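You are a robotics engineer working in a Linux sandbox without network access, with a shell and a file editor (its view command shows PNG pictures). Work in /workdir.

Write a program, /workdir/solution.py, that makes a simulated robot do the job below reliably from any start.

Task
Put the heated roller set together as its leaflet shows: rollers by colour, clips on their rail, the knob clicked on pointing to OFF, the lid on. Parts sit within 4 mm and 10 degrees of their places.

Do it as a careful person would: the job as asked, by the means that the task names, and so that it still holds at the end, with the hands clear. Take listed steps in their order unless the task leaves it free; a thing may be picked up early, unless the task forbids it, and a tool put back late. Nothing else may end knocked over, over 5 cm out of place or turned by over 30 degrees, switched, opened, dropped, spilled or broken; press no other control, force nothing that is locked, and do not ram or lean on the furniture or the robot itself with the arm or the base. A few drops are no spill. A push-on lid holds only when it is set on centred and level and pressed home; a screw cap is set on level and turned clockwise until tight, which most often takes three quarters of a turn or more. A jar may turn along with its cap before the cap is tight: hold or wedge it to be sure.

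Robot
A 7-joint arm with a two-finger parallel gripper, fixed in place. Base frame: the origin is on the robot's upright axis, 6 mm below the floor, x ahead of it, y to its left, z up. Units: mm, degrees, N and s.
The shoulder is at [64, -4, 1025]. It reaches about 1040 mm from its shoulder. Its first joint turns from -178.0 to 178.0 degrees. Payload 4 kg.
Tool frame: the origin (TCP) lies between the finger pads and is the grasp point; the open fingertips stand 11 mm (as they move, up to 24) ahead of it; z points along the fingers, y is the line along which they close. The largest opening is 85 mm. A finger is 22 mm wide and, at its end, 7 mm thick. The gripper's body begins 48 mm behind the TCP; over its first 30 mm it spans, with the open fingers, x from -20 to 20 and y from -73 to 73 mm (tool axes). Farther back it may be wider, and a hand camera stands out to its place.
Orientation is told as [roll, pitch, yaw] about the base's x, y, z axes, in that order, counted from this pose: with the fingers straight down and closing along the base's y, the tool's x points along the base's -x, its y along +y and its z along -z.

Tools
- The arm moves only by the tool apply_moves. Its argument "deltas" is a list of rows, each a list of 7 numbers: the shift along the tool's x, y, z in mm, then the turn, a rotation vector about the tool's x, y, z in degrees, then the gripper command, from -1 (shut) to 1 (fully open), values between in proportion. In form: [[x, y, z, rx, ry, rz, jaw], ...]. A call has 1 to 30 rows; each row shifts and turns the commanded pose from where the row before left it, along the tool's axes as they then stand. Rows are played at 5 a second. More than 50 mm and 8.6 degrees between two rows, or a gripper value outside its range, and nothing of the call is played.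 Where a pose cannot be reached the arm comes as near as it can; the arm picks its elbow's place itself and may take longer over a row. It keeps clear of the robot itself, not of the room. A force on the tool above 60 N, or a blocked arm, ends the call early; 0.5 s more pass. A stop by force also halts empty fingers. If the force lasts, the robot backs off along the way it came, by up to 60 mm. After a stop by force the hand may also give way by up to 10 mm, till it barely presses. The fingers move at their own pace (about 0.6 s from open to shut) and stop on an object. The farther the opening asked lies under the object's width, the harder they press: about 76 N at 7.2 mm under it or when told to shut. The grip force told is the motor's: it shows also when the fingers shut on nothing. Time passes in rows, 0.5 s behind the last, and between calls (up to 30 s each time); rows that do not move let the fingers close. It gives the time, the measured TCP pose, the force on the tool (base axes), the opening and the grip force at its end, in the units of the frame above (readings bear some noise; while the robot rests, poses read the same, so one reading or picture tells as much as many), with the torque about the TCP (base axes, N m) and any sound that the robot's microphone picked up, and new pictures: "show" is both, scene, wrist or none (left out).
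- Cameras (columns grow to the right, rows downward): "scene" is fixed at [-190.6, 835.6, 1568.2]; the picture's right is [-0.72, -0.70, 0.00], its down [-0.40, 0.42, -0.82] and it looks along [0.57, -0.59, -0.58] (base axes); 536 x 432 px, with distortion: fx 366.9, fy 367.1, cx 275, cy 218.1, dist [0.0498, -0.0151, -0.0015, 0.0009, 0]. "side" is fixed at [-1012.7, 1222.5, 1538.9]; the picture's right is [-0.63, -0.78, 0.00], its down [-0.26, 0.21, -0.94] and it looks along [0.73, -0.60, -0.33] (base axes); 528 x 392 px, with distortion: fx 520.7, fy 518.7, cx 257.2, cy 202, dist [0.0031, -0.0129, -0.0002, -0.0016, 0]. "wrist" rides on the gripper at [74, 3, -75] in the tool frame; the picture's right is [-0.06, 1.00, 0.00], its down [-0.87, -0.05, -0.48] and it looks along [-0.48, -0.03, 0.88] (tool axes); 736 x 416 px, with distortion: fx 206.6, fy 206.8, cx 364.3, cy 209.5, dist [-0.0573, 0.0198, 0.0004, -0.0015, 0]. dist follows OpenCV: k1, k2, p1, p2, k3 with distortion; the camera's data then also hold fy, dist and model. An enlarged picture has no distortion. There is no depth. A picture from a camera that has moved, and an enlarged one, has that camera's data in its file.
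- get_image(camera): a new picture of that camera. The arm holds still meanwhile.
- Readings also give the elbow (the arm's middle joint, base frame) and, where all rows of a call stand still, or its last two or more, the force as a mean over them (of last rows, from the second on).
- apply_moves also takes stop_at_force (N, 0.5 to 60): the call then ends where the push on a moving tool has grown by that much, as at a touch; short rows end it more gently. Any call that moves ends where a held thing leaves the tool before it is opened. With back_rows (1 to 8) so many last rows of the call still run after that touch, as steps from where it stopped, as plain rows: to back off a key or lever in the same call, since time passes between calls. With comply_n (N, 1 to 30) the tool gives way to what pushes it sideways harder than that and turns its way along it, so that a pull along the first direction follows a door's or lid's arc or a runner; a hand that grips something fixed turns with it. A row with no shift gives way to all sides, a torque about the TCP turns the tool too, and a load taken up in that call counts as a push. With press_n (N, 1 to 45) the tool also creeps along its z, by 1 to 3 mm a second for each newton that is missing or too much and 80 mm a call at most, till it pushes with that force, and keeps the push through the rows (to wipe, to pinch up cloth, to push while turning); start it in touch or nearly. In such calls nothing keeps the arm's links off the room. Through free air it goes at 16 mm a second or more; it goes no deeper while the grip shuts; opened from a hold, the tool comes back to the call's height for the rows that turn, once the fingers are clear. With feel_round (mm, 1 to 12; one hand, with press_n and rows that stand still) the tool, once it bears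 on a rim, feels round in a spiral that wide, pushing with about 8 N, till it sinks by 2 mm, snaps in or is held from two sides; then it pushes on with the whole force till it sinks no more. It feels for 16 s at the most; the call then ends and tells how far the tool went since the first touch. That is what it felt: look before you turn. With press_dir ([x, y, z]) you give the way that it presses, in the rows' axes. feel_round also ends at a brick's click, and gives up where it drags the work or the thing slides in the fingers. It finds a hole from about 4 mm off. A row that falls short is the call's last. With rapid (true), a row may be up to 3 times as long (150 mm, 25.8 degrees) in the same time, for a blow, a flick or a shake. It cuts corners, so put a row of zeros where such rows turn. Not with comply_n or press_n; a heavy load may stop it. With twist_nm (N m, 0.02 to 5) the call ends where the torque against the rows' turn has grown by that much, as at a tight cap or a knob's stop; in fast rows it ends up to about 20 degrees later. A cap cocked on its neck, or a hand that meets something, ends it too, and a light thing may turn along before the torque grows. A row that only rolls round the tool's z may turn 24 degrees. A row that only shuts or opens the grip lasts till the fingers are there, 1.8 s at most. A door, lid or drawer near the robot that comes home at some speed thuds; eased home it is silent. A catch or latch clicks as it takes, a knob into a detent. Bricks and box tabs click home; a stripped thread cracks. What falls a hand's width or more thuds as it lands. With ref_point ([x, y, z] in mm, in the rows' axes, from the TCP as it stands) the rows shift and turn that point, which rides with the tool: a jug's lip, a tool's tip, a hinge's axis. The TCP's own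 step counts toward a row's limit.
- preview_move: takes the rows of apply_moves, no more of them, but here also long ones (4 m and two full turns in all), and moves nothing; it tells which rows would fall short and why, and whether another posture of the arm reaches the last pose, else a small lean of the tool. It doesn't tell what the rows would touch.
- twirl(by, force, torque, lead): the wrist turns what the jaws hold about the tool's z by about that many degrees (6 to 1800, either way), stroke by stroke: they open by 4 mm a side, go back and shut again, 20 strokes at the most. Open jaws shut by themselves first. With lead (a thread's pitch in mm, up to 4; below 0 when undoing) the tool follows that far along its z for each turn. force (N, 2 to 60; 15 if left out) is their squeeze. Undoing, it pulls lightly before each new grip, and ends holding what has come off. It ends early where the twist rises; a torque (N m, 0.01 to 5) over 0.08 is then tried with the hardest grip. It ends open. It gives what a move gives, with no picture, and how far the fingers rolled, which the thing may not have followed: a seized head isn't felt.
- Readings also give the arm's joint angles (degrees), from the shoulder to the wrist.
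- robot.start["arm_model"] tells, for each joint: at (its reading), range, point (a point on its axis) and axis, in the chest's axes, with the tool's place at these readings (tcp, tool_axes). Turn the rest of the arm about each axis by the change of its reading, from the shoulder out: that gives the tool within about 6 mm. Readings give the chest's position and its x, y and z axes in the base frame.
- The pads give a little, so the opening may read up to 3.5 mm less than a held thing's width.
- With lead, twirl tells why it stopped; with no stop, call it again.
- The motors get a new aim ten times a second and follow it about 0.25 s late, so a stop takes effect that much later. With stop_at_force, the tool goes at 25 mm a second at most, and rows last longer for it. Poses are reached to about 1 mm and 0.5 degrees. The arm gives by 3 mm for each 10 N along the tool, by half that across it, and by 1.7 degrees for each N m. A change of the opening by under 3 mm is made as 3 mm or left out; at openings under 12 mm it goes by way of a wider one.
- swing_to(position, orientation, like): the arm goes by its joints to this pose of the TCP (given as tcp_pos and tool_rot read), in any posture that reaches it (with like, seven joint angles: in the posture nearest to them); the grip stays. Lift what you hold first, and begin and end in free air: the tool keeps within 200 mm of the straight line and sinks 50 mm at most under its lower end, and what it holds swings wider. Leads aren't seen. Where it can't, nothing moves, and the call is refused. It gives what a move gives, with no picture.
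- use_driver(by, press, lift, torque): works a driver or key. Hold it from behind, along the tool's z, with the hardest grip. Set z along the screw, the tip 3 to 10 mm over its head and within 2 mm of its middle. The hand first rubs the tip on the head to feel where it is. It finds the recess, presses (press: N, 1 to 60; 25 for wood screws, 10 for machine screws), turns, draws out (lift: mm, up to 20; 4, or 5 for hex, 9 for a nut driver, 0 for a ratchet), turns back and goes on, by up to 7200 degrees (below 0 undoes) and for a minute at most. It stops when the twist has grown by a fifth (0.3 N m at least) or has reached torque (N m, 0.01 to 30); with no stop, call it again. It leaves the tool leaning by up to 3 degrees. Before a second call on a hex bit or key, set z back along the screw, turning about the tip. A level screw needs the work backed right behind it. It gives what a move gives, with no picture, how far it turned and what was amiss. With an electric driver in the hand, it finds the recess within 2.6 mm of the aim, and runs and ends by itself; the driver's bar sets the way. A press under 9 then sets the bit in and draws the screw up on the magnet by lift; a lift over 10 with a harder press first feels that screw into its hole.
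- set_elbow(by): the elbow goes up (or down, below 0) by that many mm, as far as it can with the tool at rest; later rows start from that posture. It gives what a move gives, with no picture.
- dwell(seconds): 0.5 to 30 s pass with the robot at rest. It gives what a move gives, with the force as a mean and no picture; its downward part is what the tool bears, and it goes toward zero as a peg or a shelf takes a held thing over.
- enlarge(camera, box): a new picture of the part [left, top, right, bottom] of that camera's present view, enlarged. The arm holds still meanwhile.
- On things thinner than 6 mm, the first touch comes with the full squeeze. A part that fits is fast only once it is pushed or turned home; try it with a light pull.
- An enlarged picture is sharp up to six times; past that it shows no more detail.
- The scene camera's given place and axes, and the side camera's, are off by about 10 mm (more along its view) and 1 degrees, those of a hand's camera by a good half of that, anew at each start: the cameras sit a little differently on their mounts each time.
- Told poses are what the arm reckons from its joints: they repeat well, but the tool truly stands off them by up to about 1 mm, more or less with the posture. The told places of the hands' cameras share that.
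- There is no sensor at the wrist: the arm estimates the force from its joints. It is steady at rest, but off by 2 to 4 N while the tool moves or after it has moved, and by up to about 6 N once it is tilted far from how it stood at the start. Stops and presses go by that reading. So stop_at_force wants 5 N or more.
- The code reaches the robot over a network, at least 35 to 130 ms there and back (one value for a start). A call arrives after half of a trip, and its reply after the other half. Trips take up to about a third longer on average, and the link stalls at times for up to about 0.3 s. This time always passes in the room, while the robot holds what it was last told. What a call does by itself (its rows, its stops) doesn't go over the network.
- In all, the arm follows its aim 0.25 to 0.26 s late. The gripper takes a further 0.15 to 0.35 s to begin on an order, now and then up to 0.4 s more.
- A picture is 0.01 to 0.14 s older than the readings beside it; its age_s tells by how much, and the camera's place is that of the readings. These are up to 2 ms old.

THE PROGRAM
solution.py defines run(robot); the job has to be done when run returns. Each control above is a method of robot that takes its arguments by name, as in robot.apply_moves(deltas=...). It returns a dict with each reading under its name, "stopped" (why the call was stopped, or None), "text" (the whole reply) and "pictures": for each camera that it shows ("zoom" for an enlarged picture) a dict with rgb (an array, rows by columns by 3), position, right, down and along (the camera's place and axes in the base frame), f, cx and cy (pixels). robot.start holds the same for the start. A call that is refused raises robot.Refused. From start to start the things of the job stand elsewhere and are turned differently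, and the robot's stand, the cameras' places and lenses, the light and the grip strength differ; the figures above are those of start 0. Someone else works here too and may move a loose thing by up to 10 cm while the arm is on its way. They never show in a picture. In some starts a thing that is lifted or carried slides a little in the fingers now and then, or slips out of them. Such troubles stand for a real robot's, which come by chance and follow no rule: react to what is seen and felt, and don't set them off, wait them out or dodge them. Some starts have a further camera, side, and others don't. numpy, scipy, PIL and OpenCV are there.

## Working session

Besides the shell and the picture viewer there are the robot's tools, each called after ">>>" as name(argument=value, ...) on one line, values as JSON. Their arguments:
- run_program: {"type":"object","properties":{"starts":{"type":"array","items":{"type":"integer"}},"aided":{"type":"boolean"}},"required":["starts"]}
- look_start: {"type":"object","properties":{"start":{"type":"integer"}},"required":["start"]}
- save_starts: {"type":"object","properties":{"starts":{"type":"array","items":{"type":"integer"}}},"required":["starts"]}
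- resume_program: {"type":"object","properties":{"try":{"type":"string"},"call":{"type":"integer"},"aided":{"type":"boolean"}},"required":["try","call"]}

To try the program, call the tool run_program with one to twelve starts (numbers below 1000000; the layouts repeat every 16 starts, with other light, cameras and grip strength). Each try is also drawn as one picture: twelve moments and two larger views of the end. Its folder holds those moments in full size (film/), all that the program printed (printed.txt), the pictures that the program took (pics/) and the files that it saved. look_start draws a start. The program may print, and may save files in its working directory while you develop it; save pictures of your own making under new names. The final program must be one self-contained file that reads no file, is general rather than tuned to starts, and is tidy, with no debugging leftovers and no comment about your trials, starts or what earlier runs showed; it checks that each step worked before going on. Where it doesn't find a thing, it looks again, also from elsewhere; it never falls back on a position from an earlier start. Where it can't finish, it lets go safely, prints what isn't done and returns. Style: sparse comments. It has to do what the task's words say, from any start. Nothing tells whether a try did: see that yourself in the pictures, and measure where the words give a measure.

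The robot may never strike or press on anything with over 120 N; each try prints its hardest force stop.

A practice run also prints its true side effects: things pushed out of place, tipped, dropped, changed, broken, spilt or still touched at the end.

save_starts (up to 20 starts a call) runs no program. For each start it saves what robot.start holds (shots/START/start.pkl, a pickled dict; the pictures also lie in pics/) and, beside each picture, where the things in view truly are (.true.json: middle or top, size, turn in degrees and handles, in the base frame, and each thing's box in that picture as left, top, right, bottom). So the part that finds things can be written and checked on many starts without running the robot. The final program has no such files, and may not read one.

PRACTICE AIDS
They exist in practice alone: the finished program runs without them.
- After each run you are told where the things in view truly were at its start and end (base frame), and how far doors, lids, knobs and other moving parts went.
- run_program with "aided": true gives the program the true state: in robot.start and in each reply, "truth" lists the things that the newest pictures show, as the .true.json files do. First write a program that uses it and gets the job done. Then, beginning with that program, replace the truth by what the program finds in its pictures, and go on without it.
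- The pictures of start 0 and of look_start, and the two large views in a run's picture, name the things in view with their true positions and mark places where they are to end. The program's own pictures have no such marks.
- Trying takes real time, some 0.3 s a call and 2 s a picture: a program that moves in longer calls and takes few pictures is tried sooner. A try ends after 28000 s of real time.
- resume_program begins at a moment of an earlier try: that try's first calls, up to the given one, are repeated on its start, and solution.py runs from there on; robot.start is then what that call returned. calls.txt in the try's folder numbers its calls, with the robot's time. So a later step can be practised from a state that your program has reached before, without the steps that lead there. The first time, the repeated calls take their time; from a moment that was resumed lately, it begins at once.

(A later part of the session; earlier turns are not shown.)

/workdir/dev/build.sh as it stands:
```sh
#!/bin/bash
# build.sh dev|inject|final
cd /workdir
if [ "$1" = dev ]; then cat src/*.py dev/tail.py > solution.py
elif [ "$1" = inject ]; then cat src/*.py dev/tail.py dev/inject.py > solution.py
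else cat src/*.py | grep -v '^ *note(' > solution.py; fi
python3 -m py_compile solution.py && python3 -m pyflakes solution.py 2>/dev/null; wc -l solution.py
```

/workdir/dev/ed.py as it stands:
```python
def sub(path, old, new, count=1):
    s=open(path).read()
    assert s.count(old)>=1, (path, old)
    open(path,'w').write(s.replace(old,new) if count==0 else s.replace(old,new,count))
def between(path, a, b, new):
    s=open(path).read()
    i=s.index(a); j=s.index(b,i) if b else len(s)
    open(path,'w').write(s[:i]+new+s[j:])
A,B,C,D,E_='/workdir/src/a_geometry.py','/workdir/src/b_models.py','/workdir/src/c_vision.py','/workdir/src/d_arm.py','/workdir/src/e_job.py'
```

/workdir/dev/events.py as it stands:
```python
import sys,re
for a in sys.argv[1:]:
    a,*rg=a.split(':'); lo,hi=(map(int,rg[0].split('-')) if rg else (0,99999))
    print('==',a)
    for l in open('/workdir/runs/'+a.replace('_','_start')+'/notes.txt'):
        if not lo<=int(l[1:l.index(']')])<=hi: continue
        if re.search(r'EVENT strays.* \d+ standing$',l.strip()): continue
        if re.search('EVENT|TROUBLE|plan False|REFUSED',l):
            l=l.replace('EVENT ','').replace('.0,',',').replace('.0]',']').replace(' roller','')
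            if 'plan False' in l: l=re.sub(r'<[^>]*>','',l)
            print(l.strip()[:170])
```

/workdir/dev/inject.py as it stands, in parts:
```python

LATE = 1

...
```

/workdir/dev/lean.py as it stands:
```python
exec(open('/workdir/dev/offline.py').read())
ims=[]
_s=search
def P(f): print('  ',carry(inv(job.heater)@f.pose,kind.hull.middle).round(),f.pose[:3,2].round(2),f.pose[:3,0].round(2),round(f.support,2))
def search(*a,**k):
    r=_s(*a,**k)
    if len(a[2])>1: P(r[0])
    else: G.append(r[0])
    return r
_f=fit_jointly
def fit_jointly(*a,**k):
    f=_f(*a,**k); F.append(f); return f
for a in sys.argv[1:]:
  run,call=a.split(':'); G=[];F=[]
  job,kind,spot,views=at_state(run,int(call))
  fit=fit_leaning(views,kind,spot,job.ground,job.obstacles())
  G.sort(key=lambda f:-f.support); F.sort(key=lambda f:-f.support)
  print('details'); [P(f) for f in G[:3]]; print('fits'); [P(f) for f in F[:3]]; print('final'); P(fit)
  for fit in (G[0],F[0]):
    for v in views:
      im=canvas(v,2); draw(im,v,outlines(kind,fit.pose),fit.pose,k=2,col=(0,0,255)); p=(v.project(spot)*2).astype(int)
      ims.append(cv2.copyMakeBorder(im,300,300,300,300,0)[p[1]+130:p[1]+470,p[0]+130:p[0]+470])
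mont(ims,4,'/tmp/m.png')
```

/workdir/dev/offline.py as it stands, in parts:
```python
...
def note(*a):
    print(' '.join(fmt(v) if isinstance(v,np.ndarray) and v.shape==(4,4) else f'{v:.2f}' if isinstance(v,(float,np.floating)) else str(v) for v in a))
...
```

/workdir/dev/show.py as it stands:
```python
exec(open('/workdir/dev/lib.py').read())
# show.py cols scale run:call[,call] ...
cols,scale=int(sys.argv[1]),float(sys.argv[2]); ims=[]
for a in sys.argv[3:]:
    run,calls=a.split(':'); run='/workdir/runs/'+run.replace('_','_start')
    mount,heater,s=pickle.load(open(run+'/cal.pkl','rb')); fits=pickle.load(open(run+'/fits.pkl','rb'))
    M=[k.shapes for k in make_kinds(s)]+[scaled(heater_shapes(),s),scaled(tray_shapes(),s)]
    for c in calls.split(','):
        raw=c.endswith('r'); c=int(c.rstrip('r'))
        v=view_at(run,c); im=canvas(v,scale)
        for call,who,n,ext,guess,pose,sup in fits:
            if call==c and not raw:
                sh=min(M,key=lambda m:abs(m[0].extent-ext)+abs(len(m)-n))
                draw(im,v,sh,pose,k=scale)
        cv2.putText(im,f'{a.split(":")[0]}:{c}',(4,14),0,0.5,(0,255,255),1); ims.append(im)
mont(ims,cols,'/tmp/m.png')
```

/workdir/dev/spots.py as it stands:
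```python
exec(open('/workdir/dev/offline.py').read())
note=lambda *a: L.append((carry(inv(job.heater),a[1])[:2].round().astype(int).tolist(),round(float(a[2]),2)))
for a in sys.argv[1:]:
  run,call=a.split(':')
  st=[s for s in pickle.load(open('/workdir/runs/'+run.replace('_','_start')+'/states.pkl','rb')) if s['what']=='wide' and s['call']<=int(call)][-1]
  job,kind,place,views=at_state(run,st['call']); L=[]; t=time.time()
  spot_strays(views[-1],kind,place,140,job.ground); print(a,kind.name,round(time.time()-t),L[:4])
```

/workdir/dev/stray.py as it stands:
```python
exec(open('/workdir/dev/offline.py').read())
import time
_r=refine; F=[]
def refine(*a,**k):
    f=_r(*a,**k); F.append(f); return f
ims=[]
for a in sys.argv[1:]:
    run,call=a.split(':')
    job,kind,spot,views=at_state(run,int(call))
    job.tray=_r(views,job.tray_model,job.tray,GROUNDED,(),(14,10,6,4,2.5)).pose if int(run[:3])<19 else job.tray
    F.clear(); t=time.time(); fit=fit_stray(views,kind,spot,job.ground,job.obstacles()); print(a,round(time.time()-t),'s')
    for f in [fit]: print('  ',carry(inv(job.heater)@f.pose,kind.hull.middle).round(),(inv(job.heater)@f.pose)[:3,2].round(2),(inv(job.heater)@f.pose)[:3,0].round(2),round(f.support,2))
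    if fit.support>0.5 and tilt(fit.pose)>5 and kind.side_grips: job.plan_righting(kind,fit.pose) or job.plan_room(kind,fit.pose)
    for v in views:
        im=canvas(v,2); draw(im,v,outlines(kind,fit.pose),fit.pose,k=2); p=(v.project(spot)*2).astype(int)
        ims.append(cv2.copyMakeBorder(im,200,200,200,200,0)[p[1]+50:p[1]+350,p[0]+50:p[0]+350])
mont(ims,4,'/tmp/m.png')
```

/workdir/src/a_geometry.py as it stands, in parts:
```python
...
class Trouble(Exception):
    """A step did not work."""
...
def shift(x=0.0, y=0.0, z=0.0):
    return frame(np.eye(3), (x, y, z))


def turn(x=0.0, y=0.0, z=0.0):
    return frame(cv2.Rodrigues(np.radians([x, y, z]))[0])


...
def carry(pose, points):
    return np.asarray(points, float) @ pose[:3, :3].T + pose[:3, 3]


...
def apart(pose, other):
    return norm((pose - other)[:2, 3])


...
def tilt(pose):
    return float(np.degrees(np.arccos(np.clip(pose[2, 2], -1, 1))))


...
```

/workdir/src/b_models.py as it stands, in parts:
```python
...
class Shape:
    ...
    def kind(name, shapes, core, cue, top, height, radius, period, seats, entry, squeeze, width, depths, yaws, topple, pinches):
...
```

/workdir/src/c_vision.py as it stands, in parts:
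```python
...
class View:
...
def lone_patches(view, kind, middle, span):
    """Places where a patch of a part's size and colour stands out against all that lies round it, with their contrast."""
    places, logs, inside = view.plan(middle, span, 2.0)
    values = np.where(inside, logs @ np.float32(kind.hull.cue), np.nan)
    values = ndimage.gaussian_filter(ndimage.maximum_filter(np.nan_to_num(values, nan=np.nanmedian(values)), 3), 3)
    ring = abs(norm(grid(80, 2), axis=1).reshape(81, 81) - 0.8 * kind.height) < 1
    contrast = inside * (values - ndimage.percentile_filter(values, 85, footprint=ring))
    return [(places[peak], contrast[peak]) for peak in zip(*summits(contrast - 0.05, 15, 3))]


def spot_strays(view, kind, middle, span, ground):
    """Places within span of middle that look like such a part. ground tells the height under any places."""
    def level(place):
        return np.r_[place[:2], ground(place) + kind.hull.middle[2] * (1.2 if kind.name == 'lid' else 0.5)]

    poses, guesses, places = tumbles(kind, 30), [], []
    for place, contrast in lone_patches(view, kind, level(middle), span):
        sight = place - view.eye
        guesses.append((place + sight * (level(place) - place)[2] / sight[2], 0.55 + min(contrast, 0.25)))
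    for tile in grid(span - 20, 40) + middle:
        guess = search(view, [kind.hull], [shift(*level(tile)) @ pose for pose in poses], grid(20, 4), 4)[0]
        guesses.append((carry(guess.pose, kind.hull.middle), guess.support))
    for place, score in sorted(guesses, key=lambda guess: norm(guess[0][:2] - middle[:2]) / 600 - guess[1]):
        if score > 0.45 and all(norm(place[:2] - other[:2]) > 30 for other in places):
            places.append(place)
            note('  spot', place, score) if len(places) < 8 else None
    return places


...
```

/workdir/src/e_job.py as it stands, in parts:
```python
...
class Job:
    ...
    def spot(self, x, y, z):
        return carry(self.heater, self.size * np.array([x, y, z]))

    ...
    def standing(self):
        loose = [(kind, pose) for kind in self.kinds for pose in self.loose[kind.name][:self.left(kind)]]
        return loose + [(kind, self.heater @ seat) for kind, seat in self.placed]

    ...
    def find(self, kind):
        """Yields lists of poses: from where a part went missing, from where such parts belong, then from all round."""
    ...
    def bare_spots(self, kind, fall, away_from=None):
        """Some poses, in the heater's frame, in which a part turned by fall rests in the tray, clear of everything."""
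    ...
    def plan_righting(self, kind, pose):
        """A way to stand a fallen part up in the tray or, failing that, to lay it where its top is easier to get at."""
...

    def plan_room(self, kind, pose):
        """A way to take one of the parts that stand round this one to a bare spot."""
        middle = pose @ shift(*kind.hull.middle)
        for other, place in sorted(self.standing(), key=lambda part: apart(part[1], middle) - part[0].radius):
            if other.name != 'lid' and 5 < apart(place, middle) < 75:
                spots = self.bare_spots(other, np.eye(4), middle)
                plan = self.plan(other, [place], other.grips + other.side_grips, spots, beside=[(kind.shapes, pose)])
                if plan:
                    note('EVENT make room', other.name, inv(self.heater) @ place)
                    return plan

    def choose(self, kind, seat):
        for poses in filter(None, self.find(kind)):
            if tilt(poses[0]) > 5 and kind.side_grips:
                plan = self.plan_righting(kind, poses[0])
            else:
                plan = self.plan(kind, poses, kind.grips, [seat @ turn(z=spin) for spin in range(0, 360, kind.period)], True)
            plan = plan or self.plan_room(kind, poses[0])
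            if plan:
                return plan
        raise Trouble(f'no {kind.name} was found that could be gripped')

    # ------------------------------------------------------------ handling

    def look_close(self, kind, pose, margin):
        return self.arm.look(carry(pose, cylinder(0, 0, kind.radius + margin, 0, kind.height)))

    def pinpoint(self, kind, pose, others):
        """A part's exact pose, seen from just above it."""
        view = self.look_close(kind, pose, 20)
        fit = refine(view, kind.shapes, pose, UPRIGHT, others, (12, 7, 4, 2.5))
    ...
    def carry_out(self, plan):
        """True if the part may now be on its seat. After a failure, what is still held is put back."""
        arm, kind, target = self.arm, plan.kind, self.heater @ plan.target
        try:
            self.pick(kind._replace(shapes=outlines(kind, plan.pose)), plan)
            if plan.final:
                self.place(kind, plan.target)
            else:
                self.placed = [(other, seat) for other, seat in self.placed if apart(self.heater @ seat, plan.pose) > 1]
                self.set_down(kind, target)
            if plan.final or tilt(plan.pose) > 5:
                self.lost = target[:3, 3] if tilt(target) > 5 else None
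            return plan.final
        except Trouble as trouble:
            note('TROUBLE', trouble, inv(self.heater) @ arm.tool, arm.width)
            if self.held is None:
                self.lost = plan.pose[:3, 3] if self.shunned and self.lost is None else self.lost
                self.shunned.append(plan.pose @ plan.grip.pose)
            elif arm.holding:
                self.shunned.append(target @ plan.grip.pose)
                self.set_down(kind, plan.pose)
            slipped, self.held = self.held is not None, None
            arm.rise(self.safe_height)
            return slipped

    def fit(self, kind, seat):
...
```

```bash
cd /workdir && cat > /tmp/e.py <<'E'
exec(open('/workdir/dev/ed.py').read())
sub(C,"in lone_patches(view, kind, level(middle), span):","in lone_patches(view, kind, level(middle), span) if kind.name != 'lid' else ():")
sub(C,"""    values = np.where(inside, logs @ np.float32(kind.hull.cue), np.nan)
    values = ndimage.gaussian_filter(ndimage.maximum_filter(np.nan_to_num(values, nan=np.nanmedian(values)), 3), 3)
""","""    values = logs @ np.float32(kind.hull.cue)
    values = ndimage.gaussian_filter(ndimage.maximum_filter(np.where(inside, values, np.median(values)), 3), 3)
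""")
E
python3 /tmp/e.py; python3 dev/spots.py 020_5:338; dev/build.sh inject
```

```text
020_5:338 clip 30 [([201, -181], 0.69), ([117, -304], 0.8), ([237, -189], 0.53), ([133, -65], 0.68)]
1638 solution.py
```

>>> run_program(starts=[5,7,8,10], aided=true)

```text
start 5: the program ran to its end; ended at 983 s after 483 calls; force stops 0; side effects: none; picture: runs/025_start5/film.png
truly, at the start (base frame, mm): roller heater middle [364.0, 442.0, 733.0], turned -24.0 degrees; large hair roller middle [582.0, 379.0, 721.0], turned 85.0 degrees; large hair roller middle [627.0, 227.0, 721.0], turned -24.0 degrees; large hair roller middle [616.0, 282.0, 721.0], turned 20.0 degrees; large hair roller middle [536.0, 402.0, 721.0], turned 26.0 degrees; medium hair roller middle [469.0, 283.0, 721.0], turned 110.0 degrees; medium hair roller middle [666.0, 318.0, 721.0], turned 46.0 degrees; medium hair roller middle [573.0, 329.0, 721.0], turned -138.0 degrees; medium hair roller middle [576.0, 255.0, 721.0], turned -72.0 degrees; small hair roller middle [640.0, 368.0, 721.0], turned 108.0 degrees; small hair roller middle [527.0, 278.0, 721.0], turned 135.0 degrees; small hair roller middle [500.0, 334.0, 721.0], turned 38.0 degrees; small hair roller middle [673.0, 267.0, 721.0], turned -16.0 degrees; roller clip middle [430.0, 192.0, 712.0], turned 139.0 degrees; roller clip middle [467.0, 181.0, 712.0], turned 161.0 degrees; roller clip middle [503.0, 154.0, 712.0], turned 153.0 degrees
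truly, at the end (base frame, mm): roller heater middle [364.0, 442.0, 733.0], turned -24.0 degrees; large hair roller middle [464.0, 477.0, 760.0], turned -24.0 degrees; large hair roller middle [323.0, 540.0, 760.0], turned 156.0 degrees; large hair roller middle [370.0, 519.0, 760.0], turned -24.0 degrees; large hair roller middle [417.0, 498.0, 760.0], turned -24.0 degrees; medium hair roller middle [444.0, 433.0, 760.0], turned 155.0 degrees; medium hair roller middle [397.0, 454.0, 760.0], turned 155.0 degrees; medium hair roller middle [303.0, 496.0, 760.0], turned 155.0 degrees; medium hair roller middle [350.0, 475.0, 760.0], turned -25.0 degrees; small hair roller middle [428.0, 396.0, 760.0], turned 156.0 degrees; small hair roller middle [334.0, 438.0, 760.0], turned 155.0 degrees; small hair roller middle [287.0, 459.0, 760.0], turned -24.0 degrees; small hair roller middle [381.0, 417.0, 760.0], turned -24.0 degrees; roller clip middle [328.0, 404.0, 752.0], turned 156.0 degrees; roller clip middle [416.0, 366.0, 752.0], turned 156.0 degrees; roller clip middle [273.0, 429.0, 752.0], turned 156.0 degrees
The set is put together.

start 7: the program ran to its end; ended at 1106 s after 497 calls; force stops 0; side effects: none; picture: runs/025_start7/film.png
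truly, at the start (base frame, mm): roller heater middle [285.0, 492.0, 719.0], turned -50.0 degrees; large hair roller middle [508.0, 384.0, 707.0], turned 61.0 degrees; large hair roller middle [497.0, 212.0, 707.0], turned -180.0 degrees; large hair roller middle [510.0, 302.0, 707.0], turned 62.0 degrees; large hair roller middle [457.0, 429.0, 707.0], turned -34.0 degrees; medium hair roller middle [396.0, 322.0, 707.0], turned -141.0 degrees; medium hair roller middle [573.0, 303.0, 707.0], turned 12.0 degrees; medium hair roller middle [474.0, 335.0, 707.0], turned -83.0 degrees; medium hair roller middle [468.0, 267.0, 707.0], turned -115.0 degrees; small hair roller middle [528.0, 338.0, 707.0], turned -87.0 degrees; small hair roller middle [423.0, 266.0, 707.0], turned 153.0 degrees; small hair roller middle [429.0, 368.0, 707.0], turned 58.0 degrees; small hair roller middle [558.0, 236.0, 707.0], turned -71.0 degrees; roller clip middle [314.0, 227.0, 698.0], turned 143.0 degrees; roller clip middle [352.0, 216.0, 700.0], turned 138.0 degrees; roller clip middle [382.0, 189.0, 700.0], turned 138.0 degrees
truly, at the end (base frame, mm): roller heater middle [285.0, 492.0, 719.0], turned -50.0 degrees; large hair roller middle [293.0, 598.0, 746.0], turned -51.0 degrees; large hair roller middle [357.0, 518.0, 746.0], turned 129.0 degrees; large hair roller middle [324.0, 558.0, 746.0], turned -51.0 degrees; large hair roller middle [391.0, 479.0, 746.0], turned 129.0 degrees; medium hair roller middle [354.0, 448.0, 746.0], turned 129.0 degrees; medium hair roller middle [255.0, 568.0, 746.0], turned -52.0 degrees; medium hair roller middle [288.0, 528.0, 746.0], turned -52.0 degrees; medium hair roller middle [320.0, 489.0, 746.0], turned -51.0 degrees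; small hair roller middle [290.0, 462.0, 746.0], turned -52.0 degrees; small hair roller middle [323.0, 422.0, 746.0], turned 129.0 degrees; small hair roller middle [256.0, 502.0, 746.0], turned -51.0 degrees; small hair roller middle [224.0, 542.0, 746.0], turned -51.0 degrees; roller clip middle [276.0, 426.0, 738.0], turned 130.0 degrees; roller clip middle [257.0, 449.0, 738.0], turned 130.0 degrees; roller clip middle [236.0, 474.0, 738.0], turned 129.0 degrees
The set is put together.

start 8: the program ran to its end; ended at 1375 s after 557 calls; force stops 0; side effects: none; picture: runs/025_start8/film.png
truly, at the start (base frame, mm): roller heater middle [144.0, 606.0, 759.0], turned -42.0 degrees; large hair roller middle [383.0, 495.0, 747.0], turned 138.0 degrees; large hair roller middle [391.0, 329.0, 747.0], turned -135.0 degrees; large hair roller middle [382.0, 396.0, 747.0], turned 162.0 degrees; large hair roller middle [320.0, 539.0, 747.0], turned 31.0 degrees; medium hair roller middle [246.0, 462.0, 747.0], turned 93.0 degrees; medium hair roller middle [479.0, 433.0, 747.0], turned -136.0 degrees; medium hair roller middle [353.0, 463.0, 747.0], turned -69.0 degrees; medium hair roller middle [326.0, 357.0, 747.0], turned 173.0 degrees; small hair roller middle [440.0, 450.0, 747.0], turned -8.0 degrees; small hair roller middle [314.0, 407.0, 747.0], turned 53.0 degrees; small hair roller middle [295.0, 498.0, 747.0], turned 136.0 degrees; small hair roller middle [437.0, 372.0, 747.0], turned -117.0 degrees; roller clip middle [203.0, 369.0, 737.0], turned 148.0 degrees; roller clip middle [208.0, 329.0, 737.0], turned 134.0 degrees; roller clip middle [248.0, 301.0, 737.0], turned 151.0 degrees
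truly, at the end (base frame, mm): roller heater middle [144.0, 606.0, 759.0], turned -42.0 degrees; large hair roller middle [176.0, 682.0, 788.0], turned 138.0 degrees; large hair roller middle [256.0, 609.0, 788.0], turned 139.0 degrees; large hair roller middle [135.0, 718.0, 788.0], turned 138.0 degrees; large hair roller middle [216.0, 646.0, 788.0], turned 138.0 degrees; medium hair roller middle [222.0, 572.0, 788.0], turned -42.0 degrees; medium hair roller middle [141.0, 645.0, 788.0], turned 138.0 degrees; medium hair roller middle [101.0, 681.0, 788.0], turned -42.0 degrees; medium hair roller middle [182.0, 608.0, 788.0], turned 138.0 degrees; small hair roller middle [194.0, 540.0, 788.0], turned -42.0 degrees; small hair roller middle [153.0, 576.0, 788.0], turned -42.0 degrees; small hair roller middle [72.0, 649.0, 788.0], turned 138.0 degrees; small hair roller middle [112.0, 612.0, 788.0], turned -42.0 degrees; roller clip middle [96.0, 581.0, 780.0], turned 138.0 degrees; roller clip middle [171.0, 513.0, 780.0], turned -41.0 degrees; roller clip middle [146.0, 535.0, 780.0], turned 138.0 degrees
The set is put together.

start 10: the program ran to its end; ended at 2832 s after 650 calls; force stops 0; side effects: hr clip4 was dropped, not set down; picture: runs/025_start10/film.png
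truly, at the start (base frame, mm): roller heater middle [327.0, 559.0, 710.0], turned -49.0 degrees; large hair roller middle [570.0, 444.0, 699.0], turned 81.0 degrees; large hair roller middle [517.0, 276.0, 699.0], turned -139.0 degrees; large hair roller middle [526.0, 353.0, 699.0], turned -12.0 degrees; large hair roller middle [507.0, 489.0, 699.0], turned 6.0 degrees; medium hair roller middle [437.0, 423.0, 699.0], turned 115.0 degrees; medium hair roller middle [634.0, 364.0, 699.0], turned -98.0 degrees; medium hair roller middle [510.0, 416.0, 699.0], turned -36.0 degrees; medium hair roller middle [499.0, 317.0, 699.0], turned -42.0 degrees; small hair roller middle [602.0, 389.0, 699.0], turned 1.0 degrees; small hair roller middle [455.0, 359.0, 699.0], turned -24.0 degrees; small hair roller middle [487.0, 446.0, 699.0], turned 118.0 degrees; small hair roller middle [570.0, 308.0, 699.0], turned -3.0 degrees; roller clip middle [365.0, 360.0, 690.0], turned 129.0 degrees; roller clip middle [364.0, 315.0, 690.0], turned 123.0 degrees; roller clip middle [419.0, 294.0, 690.0], turned 136.0 degrees
truly, at the end (base frame, mm): roller heater middle [327.0, 560.0, 710.0], turned -49.0 degrees; large hair roller middle [332.0, 663.0, 736.0], turned 132.0 degrees; large hair roller middle [397.0, 587.0, 736.0], turned 131.0 degrees; large hair roller middle [365.0, 625.0, 736.0], turned -49.0 degrees; large hair roller middle [430.0, 549.0, 736.0], turned -49.0 degrees; medium hair roller middle [362.0, 557.0, 736.0], turned 131.0 degrees; medium hair roller middle [513.0, 441.0, 699.0], turned 150.0 degrees; medium hair roller middle [297.0, 632.0, 736.0], turned -49.0 degrees; medium hair roller middle [329.0, 595.0, 736.0], turned -51.0 degrees; small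 hair roller middle [508.0, 404.0, 699.0], turned 91.0 degrees; small hair roller middle [300.0, 569.0, 736.0], turned -49.0 degrees; small hair roller middle [267.0, 607.0, 736.0], turned 131.0 degrees; small hair roller middle [332.0, 531.0, 736.0], turned -50.0 degrees; roller clip middle [241.0, 587.0, 729.0], turned 131.0 degrees; roller clip middle [282.0, 540.0, 729.0], turned 131.0 degrees; roller clip middle [322.0, 494.0, 729.0], turned -49.0 degrees
Stopped: no clip was found that could be gripped.
Not done: 1 x pink roller, 1 x teal roller, 1 x clip, 1 x knob, 1 x lid.
```

```bash
cd /workdir && for s in 5 7 8 10; do python3 dev/events.py 025_$s | awk '!(/stray/ && $NF<0.41)' | grep -vE 'TROUBLE injected|plan False|set down|RECOVERED' | cut -c1-90; done
```

```text
== 025_5
[20] TROUBLE the purple was no longer where it had been seen <327.2 -113.6 53.4 | 179.8 -0
[260] INJECTED drop clip 3 13
[297] INJECTED drop clip 1 14
[315] stray clip [147, -268, -36] 90 0.70
[339] stray clip [336, -31, -25] 90 0.66
[353] unfold False [90.2, 109.7, 83.3, 111.7, 24.4, -30.5, -131.4]
[415] INJECTED drop knob 27 30
[431] stray knob [84, -161, -35] 0 0.62
== 025_7
[219] INJECTED drop clip 5 16
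[236] stray clip [274, -122, -29] 90 0.84
[259] stray clip [325, 18, -29] 90 0.85
[367] INJECTED drop clip 3 18
[384] stray clip [244, 78, -29] 90 0.86
[407] stray clip [265, 37, -29] 90 0.89
[418] unfold False [-37.6, 114.1, -75.4, 118.7, 167.3, 30.8, -53.8]
[470] INJECTED drop lid 1 15
[482] stray lid [-303, -44, 36] 0 0.95
== 025_8
[250] INJECTED drop clip 1 14
[304] INJECTED drop clip 1 14
[342] INJECTED drop clip 1 13
[360] stray clip [269, -191, -32] 90 0.47
[400] stray clip [220, 22, -33] 90 0.73
[442] INJECTED drop knob 9 21
[458] stray knob [280, -149, -33] 180 0.63
[462] stray knob [332, -248, -32] 90 0.46
[466] stray knob [210, -191, -28] 112 0.53
[468] TROUBLE the knob was no longer where it had been seen <210.4 -191.3 25.6 | 115.0 114
[479] stray knob [280, -149, -32] 180 0.65
[500] stray knob [353, -152, -28] 90 0.75
[555] INJECTED drop lid 14 15
== 025_10
[20] TROUBLE the purple was no longer where it had been seen <172.2 63.9 54.2 | -70.1 -154
[223] INJECTED drop clip 11 15
[240] stray clip [-61, -156, -34] 90 0.66
[252] unfold False [75.4, 59.7, 46.3, 93.5, 147, -36.8, -52.3]
[266] stray clip [287, -43, -28] 90 0.85
[319] INJECTED drop clip 14 15
[336] stray clip [-23, -118, -1] 90 0.55
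[349] unfold False [-2.8, 45.3, -71.8, 120.2, -110.1, -49, 115.4]
[411] INJECTED drop clip 12 17
[428] stray clip [127, -24, -23] 0 0.74
[428] make room teal <74.9 -39.2 0.0 | 0.0 0.0 -0.0>
[454] stray clip [127, -24, -23] 0 0.68
[454] make room pink <74.9 -0.0 0.0 | 0.0 0.0 -0.0>
[479] stray clip [127, -24, -23] 0 0.77
[515] stray clip [127, -24, -22] 0 0.74
[649] GAVE UP no clip was found that could be gripped
```

```bash
cd /workdir && cat > /tmp/e.py <<'E'
exec(open('/workdir/dev/ed.py').read())
between(E_,"    def choose(","    # ------------------------------------------------------------ handling",'''    def choose(self, kind, seat):
        seats = [seat @ turn(z=spin) for spin in range(0, 360, kind.period)]
        for poses in filter(None, self.find(kind)):
            plan = None
            if tilt(poses[0]) <= 5 or kind.name == 'lid':
                plan = self.plan(kind, poses, kind.grips, seats, final=True)
            if kind.name != 'lid':
                plan = plan or self.plan_righting(kind, poses[0]) or self.plan_room(kind, poses[0])
            if plan:
                return plan
        raise Trouble(f'no {kind.name} was found that could be gripped')

''')
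sub('/workdir/dev/stray.py',"and tilt(fit.pose)>5 ","")
E
python3 /tmp/e.py; python3 dev/stray.py 025_10:428 | cut -c1-200
```

```text
025_10:428 9 s
   [127. -24. -23.] [0. 0. 1.] [-0.99  0.17  0.  ] 0.74
plan False <-8.9 0.0 43.5 | 179.3 -0.0 15.7> 0.70 5.00 5.00 6.30 <274.2 -43.9 -37.6 | 0.0 0.0 19.2>
```

```bash
cd /workdir && cat > /tmp/e.py <<'E'
exec(open('/workdir/dev/ed.py').read())
between(E_,"    def plan_room(","    # ------------------------------------------------------------ handling",'''    def plan_moving(self, kind, pose, away_from, beside=()):
        """A way to take a standing part to a bare spot."""
        return self.plan(kind, [pose], kind.grips + kind.side_grips, self.bare_spots(kind, np.eye(4), away_from), beside=beside)

    def plan_room(self, kind, pose):
        """A way to move one of the parts that stand round this one."""
        middle = pose @ shift(*kind.hull.middle)
        for other, place in sorted(self.standing(), key=lambda part: apart(part[1], middle) - part[0].radius):
            if other.name != 'lid' and 5 < apart(place, middle) < 75:
                plan = self.plan_moving(other, place, middle, [(kind.shapes, pose)])
                if plan:
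                    note('EVENT make room', other.name, inv(self.heater) @ place)
                    return plan

    def choose(self, kind, seat):
        seats = [seat @ turn(z=spin) for spin in range(0, 360, kind.period)]
        for poses in filter(None, self.find(kind)):
            pose = poses[0]
            if kind.name == 'lid':
                plan = self.plan(kind, poses, kind.grips, seats, final=True)
            elif tilt(pose) > 5:
                plan = self.plan_righting(kind, pose) or self.plan_room(kind, pose)
            else:
                plan = (self.plan(kind, poses, kind.grips, seats, final=True)
                        or self.plan_moving(kind, pose, pose) or self.plan_room(kind, pose))
            if plan:
                return plan
        raise Trouble(f'no {kind.name} was found that could be gripped')

''')
sub(E_,"""            if plan.final or tilt(plan.pose) > 5:
                self.lost""","""            if plan.final or self.lost is None or norm((self.lost - carry(plan.pose, kind.hull.middle))[:2]) < 5:
                self.lost""")
E
python3 /tmp/e.py; sed -i 's/^LATE = 1/LATE = 0.0/' dev/inject.py; dev/build.sh inject; grep -n "def carry_out" -A28 src/e_job.py
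```

```text
1645 solution.py
470:    def carry_out(self, plan):
471-        """True if the part may now be on its seat. After a failure, what is still held is put back."""
472-        arm, kind, target = self.arm, plan.kind, self.heater @ plan.target
473-        try:
474-            self.pick(kind._replace(shapes=outlines(kind, plan.pose)), plan)
475-            if plan.final:
476-                self.place(kind, plan.target)
477-            else:
478-                self.placed = [(other, seat) for other, seat in self.placed if apart(self.heater @ seat, plan.pose) > 1]
479-                self.set_down(kind, target)
480-            if plan.final or self.lost is None or norm((self.lost - carry(plan.pose, kind.hull.middle))[:2]) < 5:
481-                self.lost = target[:3, 3] if tilt(target) > 5 else None
482-            return plan.final
483-        except Trouble as trouble:
484-            note('TROUBLE', trouble, inv(self.heater) @ arm.tool, arm.width)
485-            if self.held is None:
486-                self.lost = plan.pose[:3, 3] if self.shunned and self.lost is None else self.lost
487-                self.shunned.append(plan.pose @ plan.grip.pose)
488-            elif arm.holding:
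489-                self.shunned.append(target @ plan.grip.pose)
490-                self.set_down(kind, plan.pose)
491-            slipped, self.held = self.held is not None, None
492-            arm.rise(self.safe_height)
493-            return slipped
494-
495-    def fit(self, kind, seat):
496-        self.shunned = []
497-        for _ in range(12):
498-            if len(self.shunned) < 6 and self.carry_out(self.choose(kind, seat)):
```

```bash
cd /workdir && cat > /tmp/e.py <<'E'
exec(open('/workdir/dev/ed.py').read())
sub(E_,"if plan.final or self.lost is None or norm((self.lost - carry(plan.pose, kind.hull.middle))[:2]) < 5:","if plan.final or tilt(plan.pose) > 5:")
E
python3 /tmp/e.py; dev/build.sh inject
```

```text
1645 solution.py
```

>>> run_program(starts=[1,2,13,15], aided=true)

```text
start 1: the program ran to its end; ended at 681 s after 357 calls; force stops 0; side effects: none; picture: runs/026_start1/film.png
truly, at the start (base frame, mm): roller heater middle [306.0, 455.0, 721.0], turned -48.0 degrees; large hair roller middle [575.0, 325.0, 709.0], turned -116.0 degrees; large hair roller middle [536.0, 161.0, 709.0], turned -94.0 degrees; large hair roller middle [534.0, 224.0, 709.0], turned 96.0 degrees; large hair roller middle [546.0, 387.0, 709.0], turned 94.0 degrees; medium hair roller middle [438.0, 287.0, 709.0], turned -45.0 degrees; medium hair roller middle [611.0, 221.0, 709.0], turned -37.0 degrees; medium hair roller middle [527.0, 297.0, 709.0], turned 92.0 degrees; medium hair roller middle [479.0, 211.0, 709.0], turned 79.0 degrees; small hair roller middle [588.0, 286.0, 709.0], turned 39.0 degrees; small hair roller middle [453.0, 249.0, 709.0], turned 18.0 degrees; small hair roller middle [502.0, 327.0, 709.0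], turned 157.0 degrees; small hair roller middle [572.0, 182.0, 709.0], turned 11.0 degrees; roller clip middle [357.0, 255.0, 702.0], turned 119.0 degrees; roller clip middle [368.0, 214.0, 700.0], turned 114.0 degrees; roller clip middle [412.0, 185.0, 700.0], turned 109.0 degrees
truly, at the end (base frame, mm): roller heater middle [306.0, 455.0, 721.0], turned -48.0 degrees; large hair roller middle [308.0, 560.0, 748.0], turned -49.0 degrees; large hair roller middle [377.0, 484.0, 748.0], turned -48.0 degrees; large hair roller middle [411.0, 447.0, 748.0], turned -49.0 degrees; large hair roller middle [343.0, 523.0, 748.0], turned -48.0 degrees; medium hair roller middle [342.0, 453.0, 748.0], turned -48.0 degrees; medium hair roller middle [307.0, 490.0, 748.0], turned -48.0 degrees; medium hair roller middle [377.0, 414.0, 748.0], turned -49.0 degrees; medium hair roller middle [273.0, 529.0, 748.0], turned 132.0 degrees; small hair roller middle [347.0, 387.0, 748.0], turned -49.0 degrees; small hair roller middle [244.0, 501.0, 748.0], turned -49.0 degrees; small hair roller middle [278.0, 464.0, 748.0], turned 131.0 degrees; small hair roller middle [313.0, 425.0, 748.0], turned -49.0 degrees; roller clip middle [357.0, 255.0, 702.0], turned 119.0 degrees; roller clip middle [368.0, 214.0, 700.0], turned 114.0 degrees; roller clip middle [412.0, 185.0, 700.0], turned 109.0 degrees
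Stopped: test over.
Not done: 6 x clip, 1 x knob, 1 x lid.

start 2: the program ran to its end; ended at 647 s after 333 calls; force stops 0; side effects: none; picture: runs/026_start2/film.png
truly, at the start (base frame, mm): roller heater middle [279.0, 438.0, 698.0], turned -56.0 degrees; large hair roller middle [502.0, 332.0, 687.0], turned -78.0 degrees; large hair roller middle [455.0, 186.0, 687.0], turned -122.0 degrees; large hair roller middle [500.0, 238.0, 687.0], turned -58.0 degrees; large hair roller middle [467.0, 386.0, 687.0], turned 96.0 degrees; medium hair roller middle [369.0, 307.0, 687.0], turned 168.0 degrees; medium hair roller middle [563.0, 244.0, 687.0], turned -105.0 degrees; medium hair roller middle [474.0, 279.0, 687.0], turned -101.0 degrees; medium hair roller middle [445.0, 236.0, 687.0], turned -5.0 degrees; small hair roller middle [524.0, 274.0, 687.0], turned -142.0 degrees; small hair roller middle [411.0, 249.0, 687.0], turned 108.0 degrees; small hair roller middle [449.0, 349.0, 687.0], turned 9.0 degrees; small hair roller middle [543.0, 201.0, 687.0], turned -172.0 degrees; roller clip middle [307.0, 246.0, 677.0], turned 122.0 degrees; roller clip middle [334.0, 224.0, 679.0], turned 124.0 degrees; roller clip middle [351.0, 169.0, 677.0], turned 128.0 degrees
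truly, at the end (base frame, mm): roller heater middle [279.0, 438.0, 698.0], turned -56.0 degrees; large hair roller middle [351.0, 457.0, 724.0], turned -57.0 degrees; large hair roller middle [379.0, 416.0, 724.0], turned 124.0 degrees; large hair roller middle [295.0, 539.0, 724.0], turned -54.0 degrees; large hair roller middle [323.0, 498.0, 724.0], turned 124.0 degrees; medium hair roller middle [341.0, 391.0, 724.0], turned 124.0 degrees; medium hair roller middle [285.0, 473.0, 724.0], turned 123.0 degrees; medium hair roller middle [257.0, 514.0, 724.0], turned 124.0 degrees; medium hair roller middle [313.0, 431.0, 724.0], turned 124.0 degrees; small hair roller middle [225.0, 491.0, 724.0], turned 124.0 degrees; small hair roller middle [281.0, 410.0, 724.0], turned 123.0 degrees; small hair roller middle [308.0, 369.0, 724.0], turned 124.0 degrees; small hair roller middle [253.0, 451.0, 724.0], turned 124.0 degrees; roller clip middle [307.0, 246.0, 677.0], turned 122.0 degrees; roller clip middle [334.0, 224.0, 679.0], turned 124.0 degrees; roller clip middle [351.0, 169.0, 677.0], turned 128.0 degrees
Stopped: test over.
Not done: 6 x clip, 1 x knob, 1 x lid.

start 13: the program ran to its end; ended at 634 s after 321 calls; force stops 0; side effects: none; picture: runs/026_start13/film.png
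truly, at the start (base frame, mm): roller heater middle [121.0, 529.0, 716.0], turned -30.0 degrees; large hair roller middle [379.0, 482.0, 705.0], turned 43.0 degrees; large hair roller middle [446.0, 326.0, 705.0], turned -145.0 degrees; large hair roller middle [397.0, 412.0, 705.0], turned 18.0 degrees; large hair roller middle [314.0, 491.0, 705.0], turned 82.0 degrees; medium hair roller middle [265.0, 417.0, 705.0], turned 147.0 degrees; medium hair roller middle [467.0, 457.0, 705.0], turned 140.0 degrees; medium hair roller middle [351.0, 418.0, 705.0], turned 6.0 degrees; medium hair roller middle [384.0, 348.0, 705.0], turned 47.0 degrees; small hair roller middle [437.0, 486.0, 705.0], turned 62.0 degrees; small hair roller middle [336.0, 376.0, 705.0], turned 152.0 degrees; small hair roller middle [322.0, 447.0, 705.0], turned -116.0 degrees; small hair roller middle [464.0, 382.0, 705.0], turned 139.0 degrees; roller clip middle [248.0, 298.0, 695.0], turned 170.0 degrees; roller clip middle [288.0, 297.0, 697.0], turned 158.0 degrees; roller clip middle [339.0, 261.0, 695.0], turned 150.0 degrees
truly, at the end (base frame, mm): roller heater middle [121.0, 529.0, 716.0], turned -30.0 degrees; large hair roller middle [225.0, 552.0, 744.0], turned -31.0 degrees; large hair roller middle [181.0, 579.0, 744.0], turned 149.0 degrees; large hair roller middle [91.0, 630.0, 744.0], turned 149.0 degrees; large hair roller middle [136.0, 605.0, 744.0], turned -31.0 degrees; medium hair roller middle [200.0, 511.0, 744.0], turned 149.0 degrees; medium hair roller middle [111.0, 563.0, 744.0], turned 149.0 degrees; medium hair roller middle [67.0, 589.0, 744.0], turned -30.0 degrees; medium hair roller middle [156.0, 537.0, 744.0], turned -31.0 degrees; small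 hair roller middle [47.0, 554.0, 744.0], turned -33.0 degrees; small hair roller middle [135.0, 502.0, 744.0], turned 150.0 degrees; small hair roller middle [91.0, 529.0, 744.0], turned 149.0 degrees; small hair roller middle [180.0, 476.0, 744.0], turned -30.0 degrees; roller clip middle [248.0, 298.0, 695.0], turned 170.0 degrees; roller clip middle [288.0, 297.0, 697.0], turned 158.0 degrees; roller clip middle [339.0, 261.0, 695.0], turned 150.0 degrees
Stopped: test over.
Not done: 6 x clip, 1 x knob, 1 x lid.

start 15: the program ran to its end; ended at 816 s after 375 calls; force stops 0; side effects: none; picture: runs/026_start15/film.png
truly, at the start (base frame, mm): roller heater middle [441.0, 507.0, 737.0], turned -64.0 degrees; large hair roller middle [686.0, 303.0, 726.0], turned -133.0 degrees; large hair roller middle [615.0, 179.0, 726.0], turned -113.0 degrees; large hair roller middle [617.0, 246.0, 726.0], turned 65.0 degrees; large hair roller middle [650.0, 360.0, 726.0], turned 67.0 degrees; medium hair roller middle [524.0, 303.0, 726.0], turned -82.0 degrees; medium hair roller middle [710.0, 196.0, 726.0], turned 95.0 degrees; medium hair roller middle [623.0, 293.0, 726.0], turned 12.0 degrees; medium hair roller middle [565.0, 216.0, 726.0], turned 77.0 degrees; small hair roller middle [712.0, 246.0, 726.0], turned -137.0 degrees; small hair roller middle [565.0, 275.0, 726.0], turned -51.0 degrees; small hair roller middle [583.0, 323.0, 726.0], turned 57.0 degrees; small hair roller middle [663.0, 182.0, 726.0], turned 35.0 degrees; roller clip middle [446.0, 252.0, 718.0], turned 118.0 degrees; roller clip middle [452.0, 212.0, 716.0], turned 122.0 degrees; roller clip middle [471.0, 172.0, 716.0], turned 103.0 degrees
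truly, at the end (base frame, mm): roller heater middle [441.0, 507.0, 737.0], turned -64.0 degrees; large hair roller middle [474.0, 612.0, 765.0], turned -64.0 degrees; large hair roller middle [497.0, 564.0, 765.0], turned -62.0 degrees; large hair roller middle [544.0, 469.0, 765.0], turned 116.0 degrees; large hair roller middle [520.0, 516.0, 765.0], turned 116.0 degrees; medium hair roller middle [453.0, 542.0, 765.0], turned -65.0 degrees; medium hair roller middle [476.0, 495.0, 765.0], turned 117.0 degrees; medium hair roller middle [499.0, 446.0, 765.0], turned -64.0 degrees; medium hair roller middle [429.0, 590.0, 765.0], turned 112.0 degrees; small hair roller middle [438.0, 476.0, 765.0], turned -64.0 degrees; small hair roller middle [392.0, 571.0, 765.0], turned -64.0 degrees; small hair roller middle [462.0, 428.0, 765.0], turned -64.0 degrees; small hair roller middle [415.0, 523.0, 765.0], turned 117.0 degrees; roller clip middle [446.0, 252.0, 718.0], turned 118.0 degrees; roller clip middle [452.0, 212.0, 716.0], turned 122.0 degrees; roller clip middle [471.0, 172.0, 716.0], turned 103.0 degrees
Stopped: test over.
Not done: 6 x clip, 1 x knob, 1 x lid.
```

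```bash
cd /workdir; ls runs | tail -5; for s in 1 2 13 15; do python3 dev/events.py 026_$s | awk '!(/stray/ && $NF<0.41)' | grep -vE 'TROUBLE injected|plan False|set down|RECOVERED|unfold' | cut -c1-80; done; grep -c 'inserted False' runs/02[0156]_*/notes.txt | tr '\n' ' '
```

```text
025_start8
026_start1
026_start13
026_start15
026_start2
== 026_1
[44] TROUBLE the purple would not go onto its seat <-78.7 48.8 107.7 | -163.1 -6
[86] TROUBLE the purple was no longer where it had been seen <324.0 -11.1 53.2 |
[113] INJECTED drop purple 1 29
[154] INJECTED drop pink 1 16
[194] INJECTED drop pink 17 18
[221] INJECTED drop pink 8 15
[240] stray pink [268, -38, -25] 90 0.80
[326] INJECTED drop teal 1 20
== 026_2
[26] INJECTED drop purple 15 16
[37] INJECTED drop purple 5 13
[108] INJECTED drop pink 13 26
[127] stray pink [97, 25, 26] 0 0.88
[151] INJECTED drop pink 16 25
[174] stray pink [222, 41, -25] 90 0.91
[305] stray teal [196, 103, -28] 90 0.94
== 026_13
[76] INJECTED drop purple 1 19
[180] INJECTED drop teal 1 19
[200] stray teal [419, -27, -26] 74 0.93
[272] INJECTED drop teal 1 19
[292] stray teal [293, 94, -29] 90 0.93
== 026_15
[26] INJECTED drop purple 8 19
[45] stray purple [249, 21, -24] 90 0.97
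[70] stray purple [380, -40, -25] 90 0.92
[223] stray pink [311, 53, -28] 90 0.74
[321] stray teal [165, -9, -34] 90 0.95
[346] stray teal [236, 26, -31] 90 0.92
runs/020_start14/notes.txt:0 runs/020_start3/notes.txt:0 runs/020_start5/notes.txt:0 runs/020_start6/notes.txt:0 runs/021_start3/notes.txt:0 runs/021_start5/notes.txt:1 runs/021_start7/notes.txt:0 runs/021_start8/notes.txt:0 runs/025_start10/notes.txt:0 runs/025_start5/notes.txt:0 runs/025_start7/notes.txt:0 runs/025_start8/notes.txt:0 runs/026_start1/notes.txt:4 runs/026_start13/notes.txt:0 runs/026_start15/notes.txt:1 runs/026_start2/notes.txt:0 
```

```bash
cd /workdir && awk -F'[][]' '$2>=17 && $2<=66' runs/026_start1/notes.txt | grep -E 'plan|hover|gripped|spin|entered|SLID|TROUBLE|CHECK' | cut -c1-150; for r in runs/02[015]_*; do grep 'pressed' $r/notes.txt | tail -2 | tr '\n' ' '; echo; done | grep . | cut -c1-140
```

```text
[18] plan True <0.0 0.0 61.9 | 166.3 68.9 0.0> 0.00 5.00 5.00 7.00 <-77.0 47.7 0.0 | 0.0 0.0 0.0>
[20] hover <0.6 -0.3 -0.1 | 0.0 0.0 1.6> 0.88
[22] gripped <-0.3 0.5 0.5 | -0.0 -0.2 -0.2> -1.09 16.30 [20.1, 61.9, -26.2, 67.9, 28.2, 56.3, 59.1]
[26] spin <-0.2 6.7 0.0 | -0.0 0.0 -1.5> 0.22
[26] SLID
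[28] entered True <0.3 0.2 37.8 | -0.1 -0.1 -0.1> [-4.5, 0.0, -2.3]
[31] spin <-0.1 0.3 0.0 | -0.0 -0.0 -4.5> 0.54
[31] SLID
[33] entered True <0.0 0.5 38.1 | 0.1 0.1 -0.0> [-2.9, 0.2, -1.7]
[36] spin <-0.5 -0.1 0.0 | 0.0 -0.0 -4.6> 0.52
[36] SLID
[38] entered True <-0.4 1.5 39.7 | 0.2 0.3 -0.0> [-2.3, -0.2, 2.4]
[41] spin <0.2 -0.0 0.0 | 0.0 -0.0 -3.0> 0.44
[43] entered True <-0.3 0.2 38.5 | -0.2 0.1 -0.1> [-2.9, 0.4, -1.3]
[44] TROUBLE the purple roller would not go onto its seat <-78.7 48.8 107.7 | -163.1 -67.7 -9.7> 31.90
[52] plan True <0.0 0.0 61.9 | 109.6 -142.8 -0.0> 0.00 5.00 5.00 7.00 <-77.0 47.7 0.0 | 0.0 0.0 180.0>
[54] hover <-0.1 0.9 0.2 | -0.0 -0.0 0.4> 0.75
[56] gripped <-0.4 0.3 -0.3 | -0.3 -0.1 0.1> -0.09 24.80 [35.4, 58.7, 7.0, 68.5, -7.5, 53.5, -76.6]
[60] spin <-0.5 0.2 0.0 | 0.0 0.0 0.8> 0.98
[62] entered True <0.2 -0.4 38.6 | 0.2 -0.1 -0.0> [-2.1, 0.3, -0.2]
[66] CHECK purple roller <0.3 1.6 -0.1 | 1.1 -0.0 -0.9> 0.78
[370] pressed 0.68 [-6.2, -5.3, 36.3]  [371] pressed -0.32 [-6.4, -5.9, 41.4] snap 
[392] pressed 0.03 [-7.8, -10.9, 41.7]  [393] pressed -0.77 [-8.2, -12.3, 44.4] snap 
[397] pressed 0.95 [-3.8, -6.3, 39.1]  [398] pressed -0.15 [-4.7, -6.8, 41.2] snap 
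[405] pressed 1.50 [-8.5, -5.5, 38.1]  [406] pressed 0.30 [-9.1, -6.2, 42.8] snap 
[453] pressed 1.43 [-9.6, -6.0, 37.2]  [454] pressed 0.33 [-10.9, -7.1, 41.2] snap 
[457] pressed -0.30 [-0.3, 0.4, 11.5] snap 
[541] pressed 0.38 [-0.3, -10.5, 38.6]  [542] pressed -0.32 [-0.2, -12.0, 40.5] snap 
```

```bash
cd /workdir && grep -h ' spin ' runs/02*/notes.txt runs/01[89]*/notes.txt | awk '{print $NF}' | sort -n | awk '{a[NR]=$1} END{print NR; for(i=1;i<=16;i++) printf "%s ",a[i]; print "... median",a[int(NR/2)]}'; awk -F'[][]' '$2>=22 && $2<=44' runs/026_start1/notes.txt | grep -E 'in hand|reference|inserted' | cut -c1-150; python3 dev/show.py 3 0.6 026_1:23r,26r,31r
```

```text
219
0.22 0.44 0.51 0.52 0.54 0.54 0.56 0.59 0.60 0.67 0.71 0.76 0.81 0.81 0.82 0.83 ... median 1.00
[23] reference <0.0 0.6 0.0 | 0.0 0.0 -0.0> 0.67
[26] in hand <-0.5 0.3 11.9 | -0.0 0.5 0.1> 0.25 0.70 7.99 185 foot <0.2 -0.3 -11.9 | 0.3 -0.3 -0.1>
[29] inserted False gap 36.38 <0.8 1.9 36.4 | 0.2 -0.1 -0.1> [-3.6, 0.4, -2.4]
[31] in hand <0.1 -0.1 0.0 | -0.0 -3.2 -0.1> 0.32 0.50 1.96 185 foot <-2.1 -2.0 0.1 | -2.3 2.3 0.1>
[34] inserted False gap 35.65 <-0.2 2.3 35.7 | 0.3 0.2 -0.0> [-0.5, 0.8, -1.9]
[36] in hand <-1.7 0.0 1.4 | -0.0 -4.0 -0.1> 0.24 0.51 3.24 185 foot <-3.8 -3.9 -1.4 | -2.8 2.8 0.1>
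[39] inserted False gap 37.78 <0.4 4.9 37.8 | 0.7 0.2 -0.1> [-1.5, 0.2, -2.9]
[41] in hand <3.0 -0.1 -3.9 | -0.0 -1.8 -0.0> 0.18 0.39 1.72 185 foot <0.4 0.6 4.2 | -1.3 1.3 0.0>
[44] inserted False gap 32.98 <-0.8 3.1 33.0 | 0.5 0.1 0.2> [-1.3, 1.0, 0.5]
```

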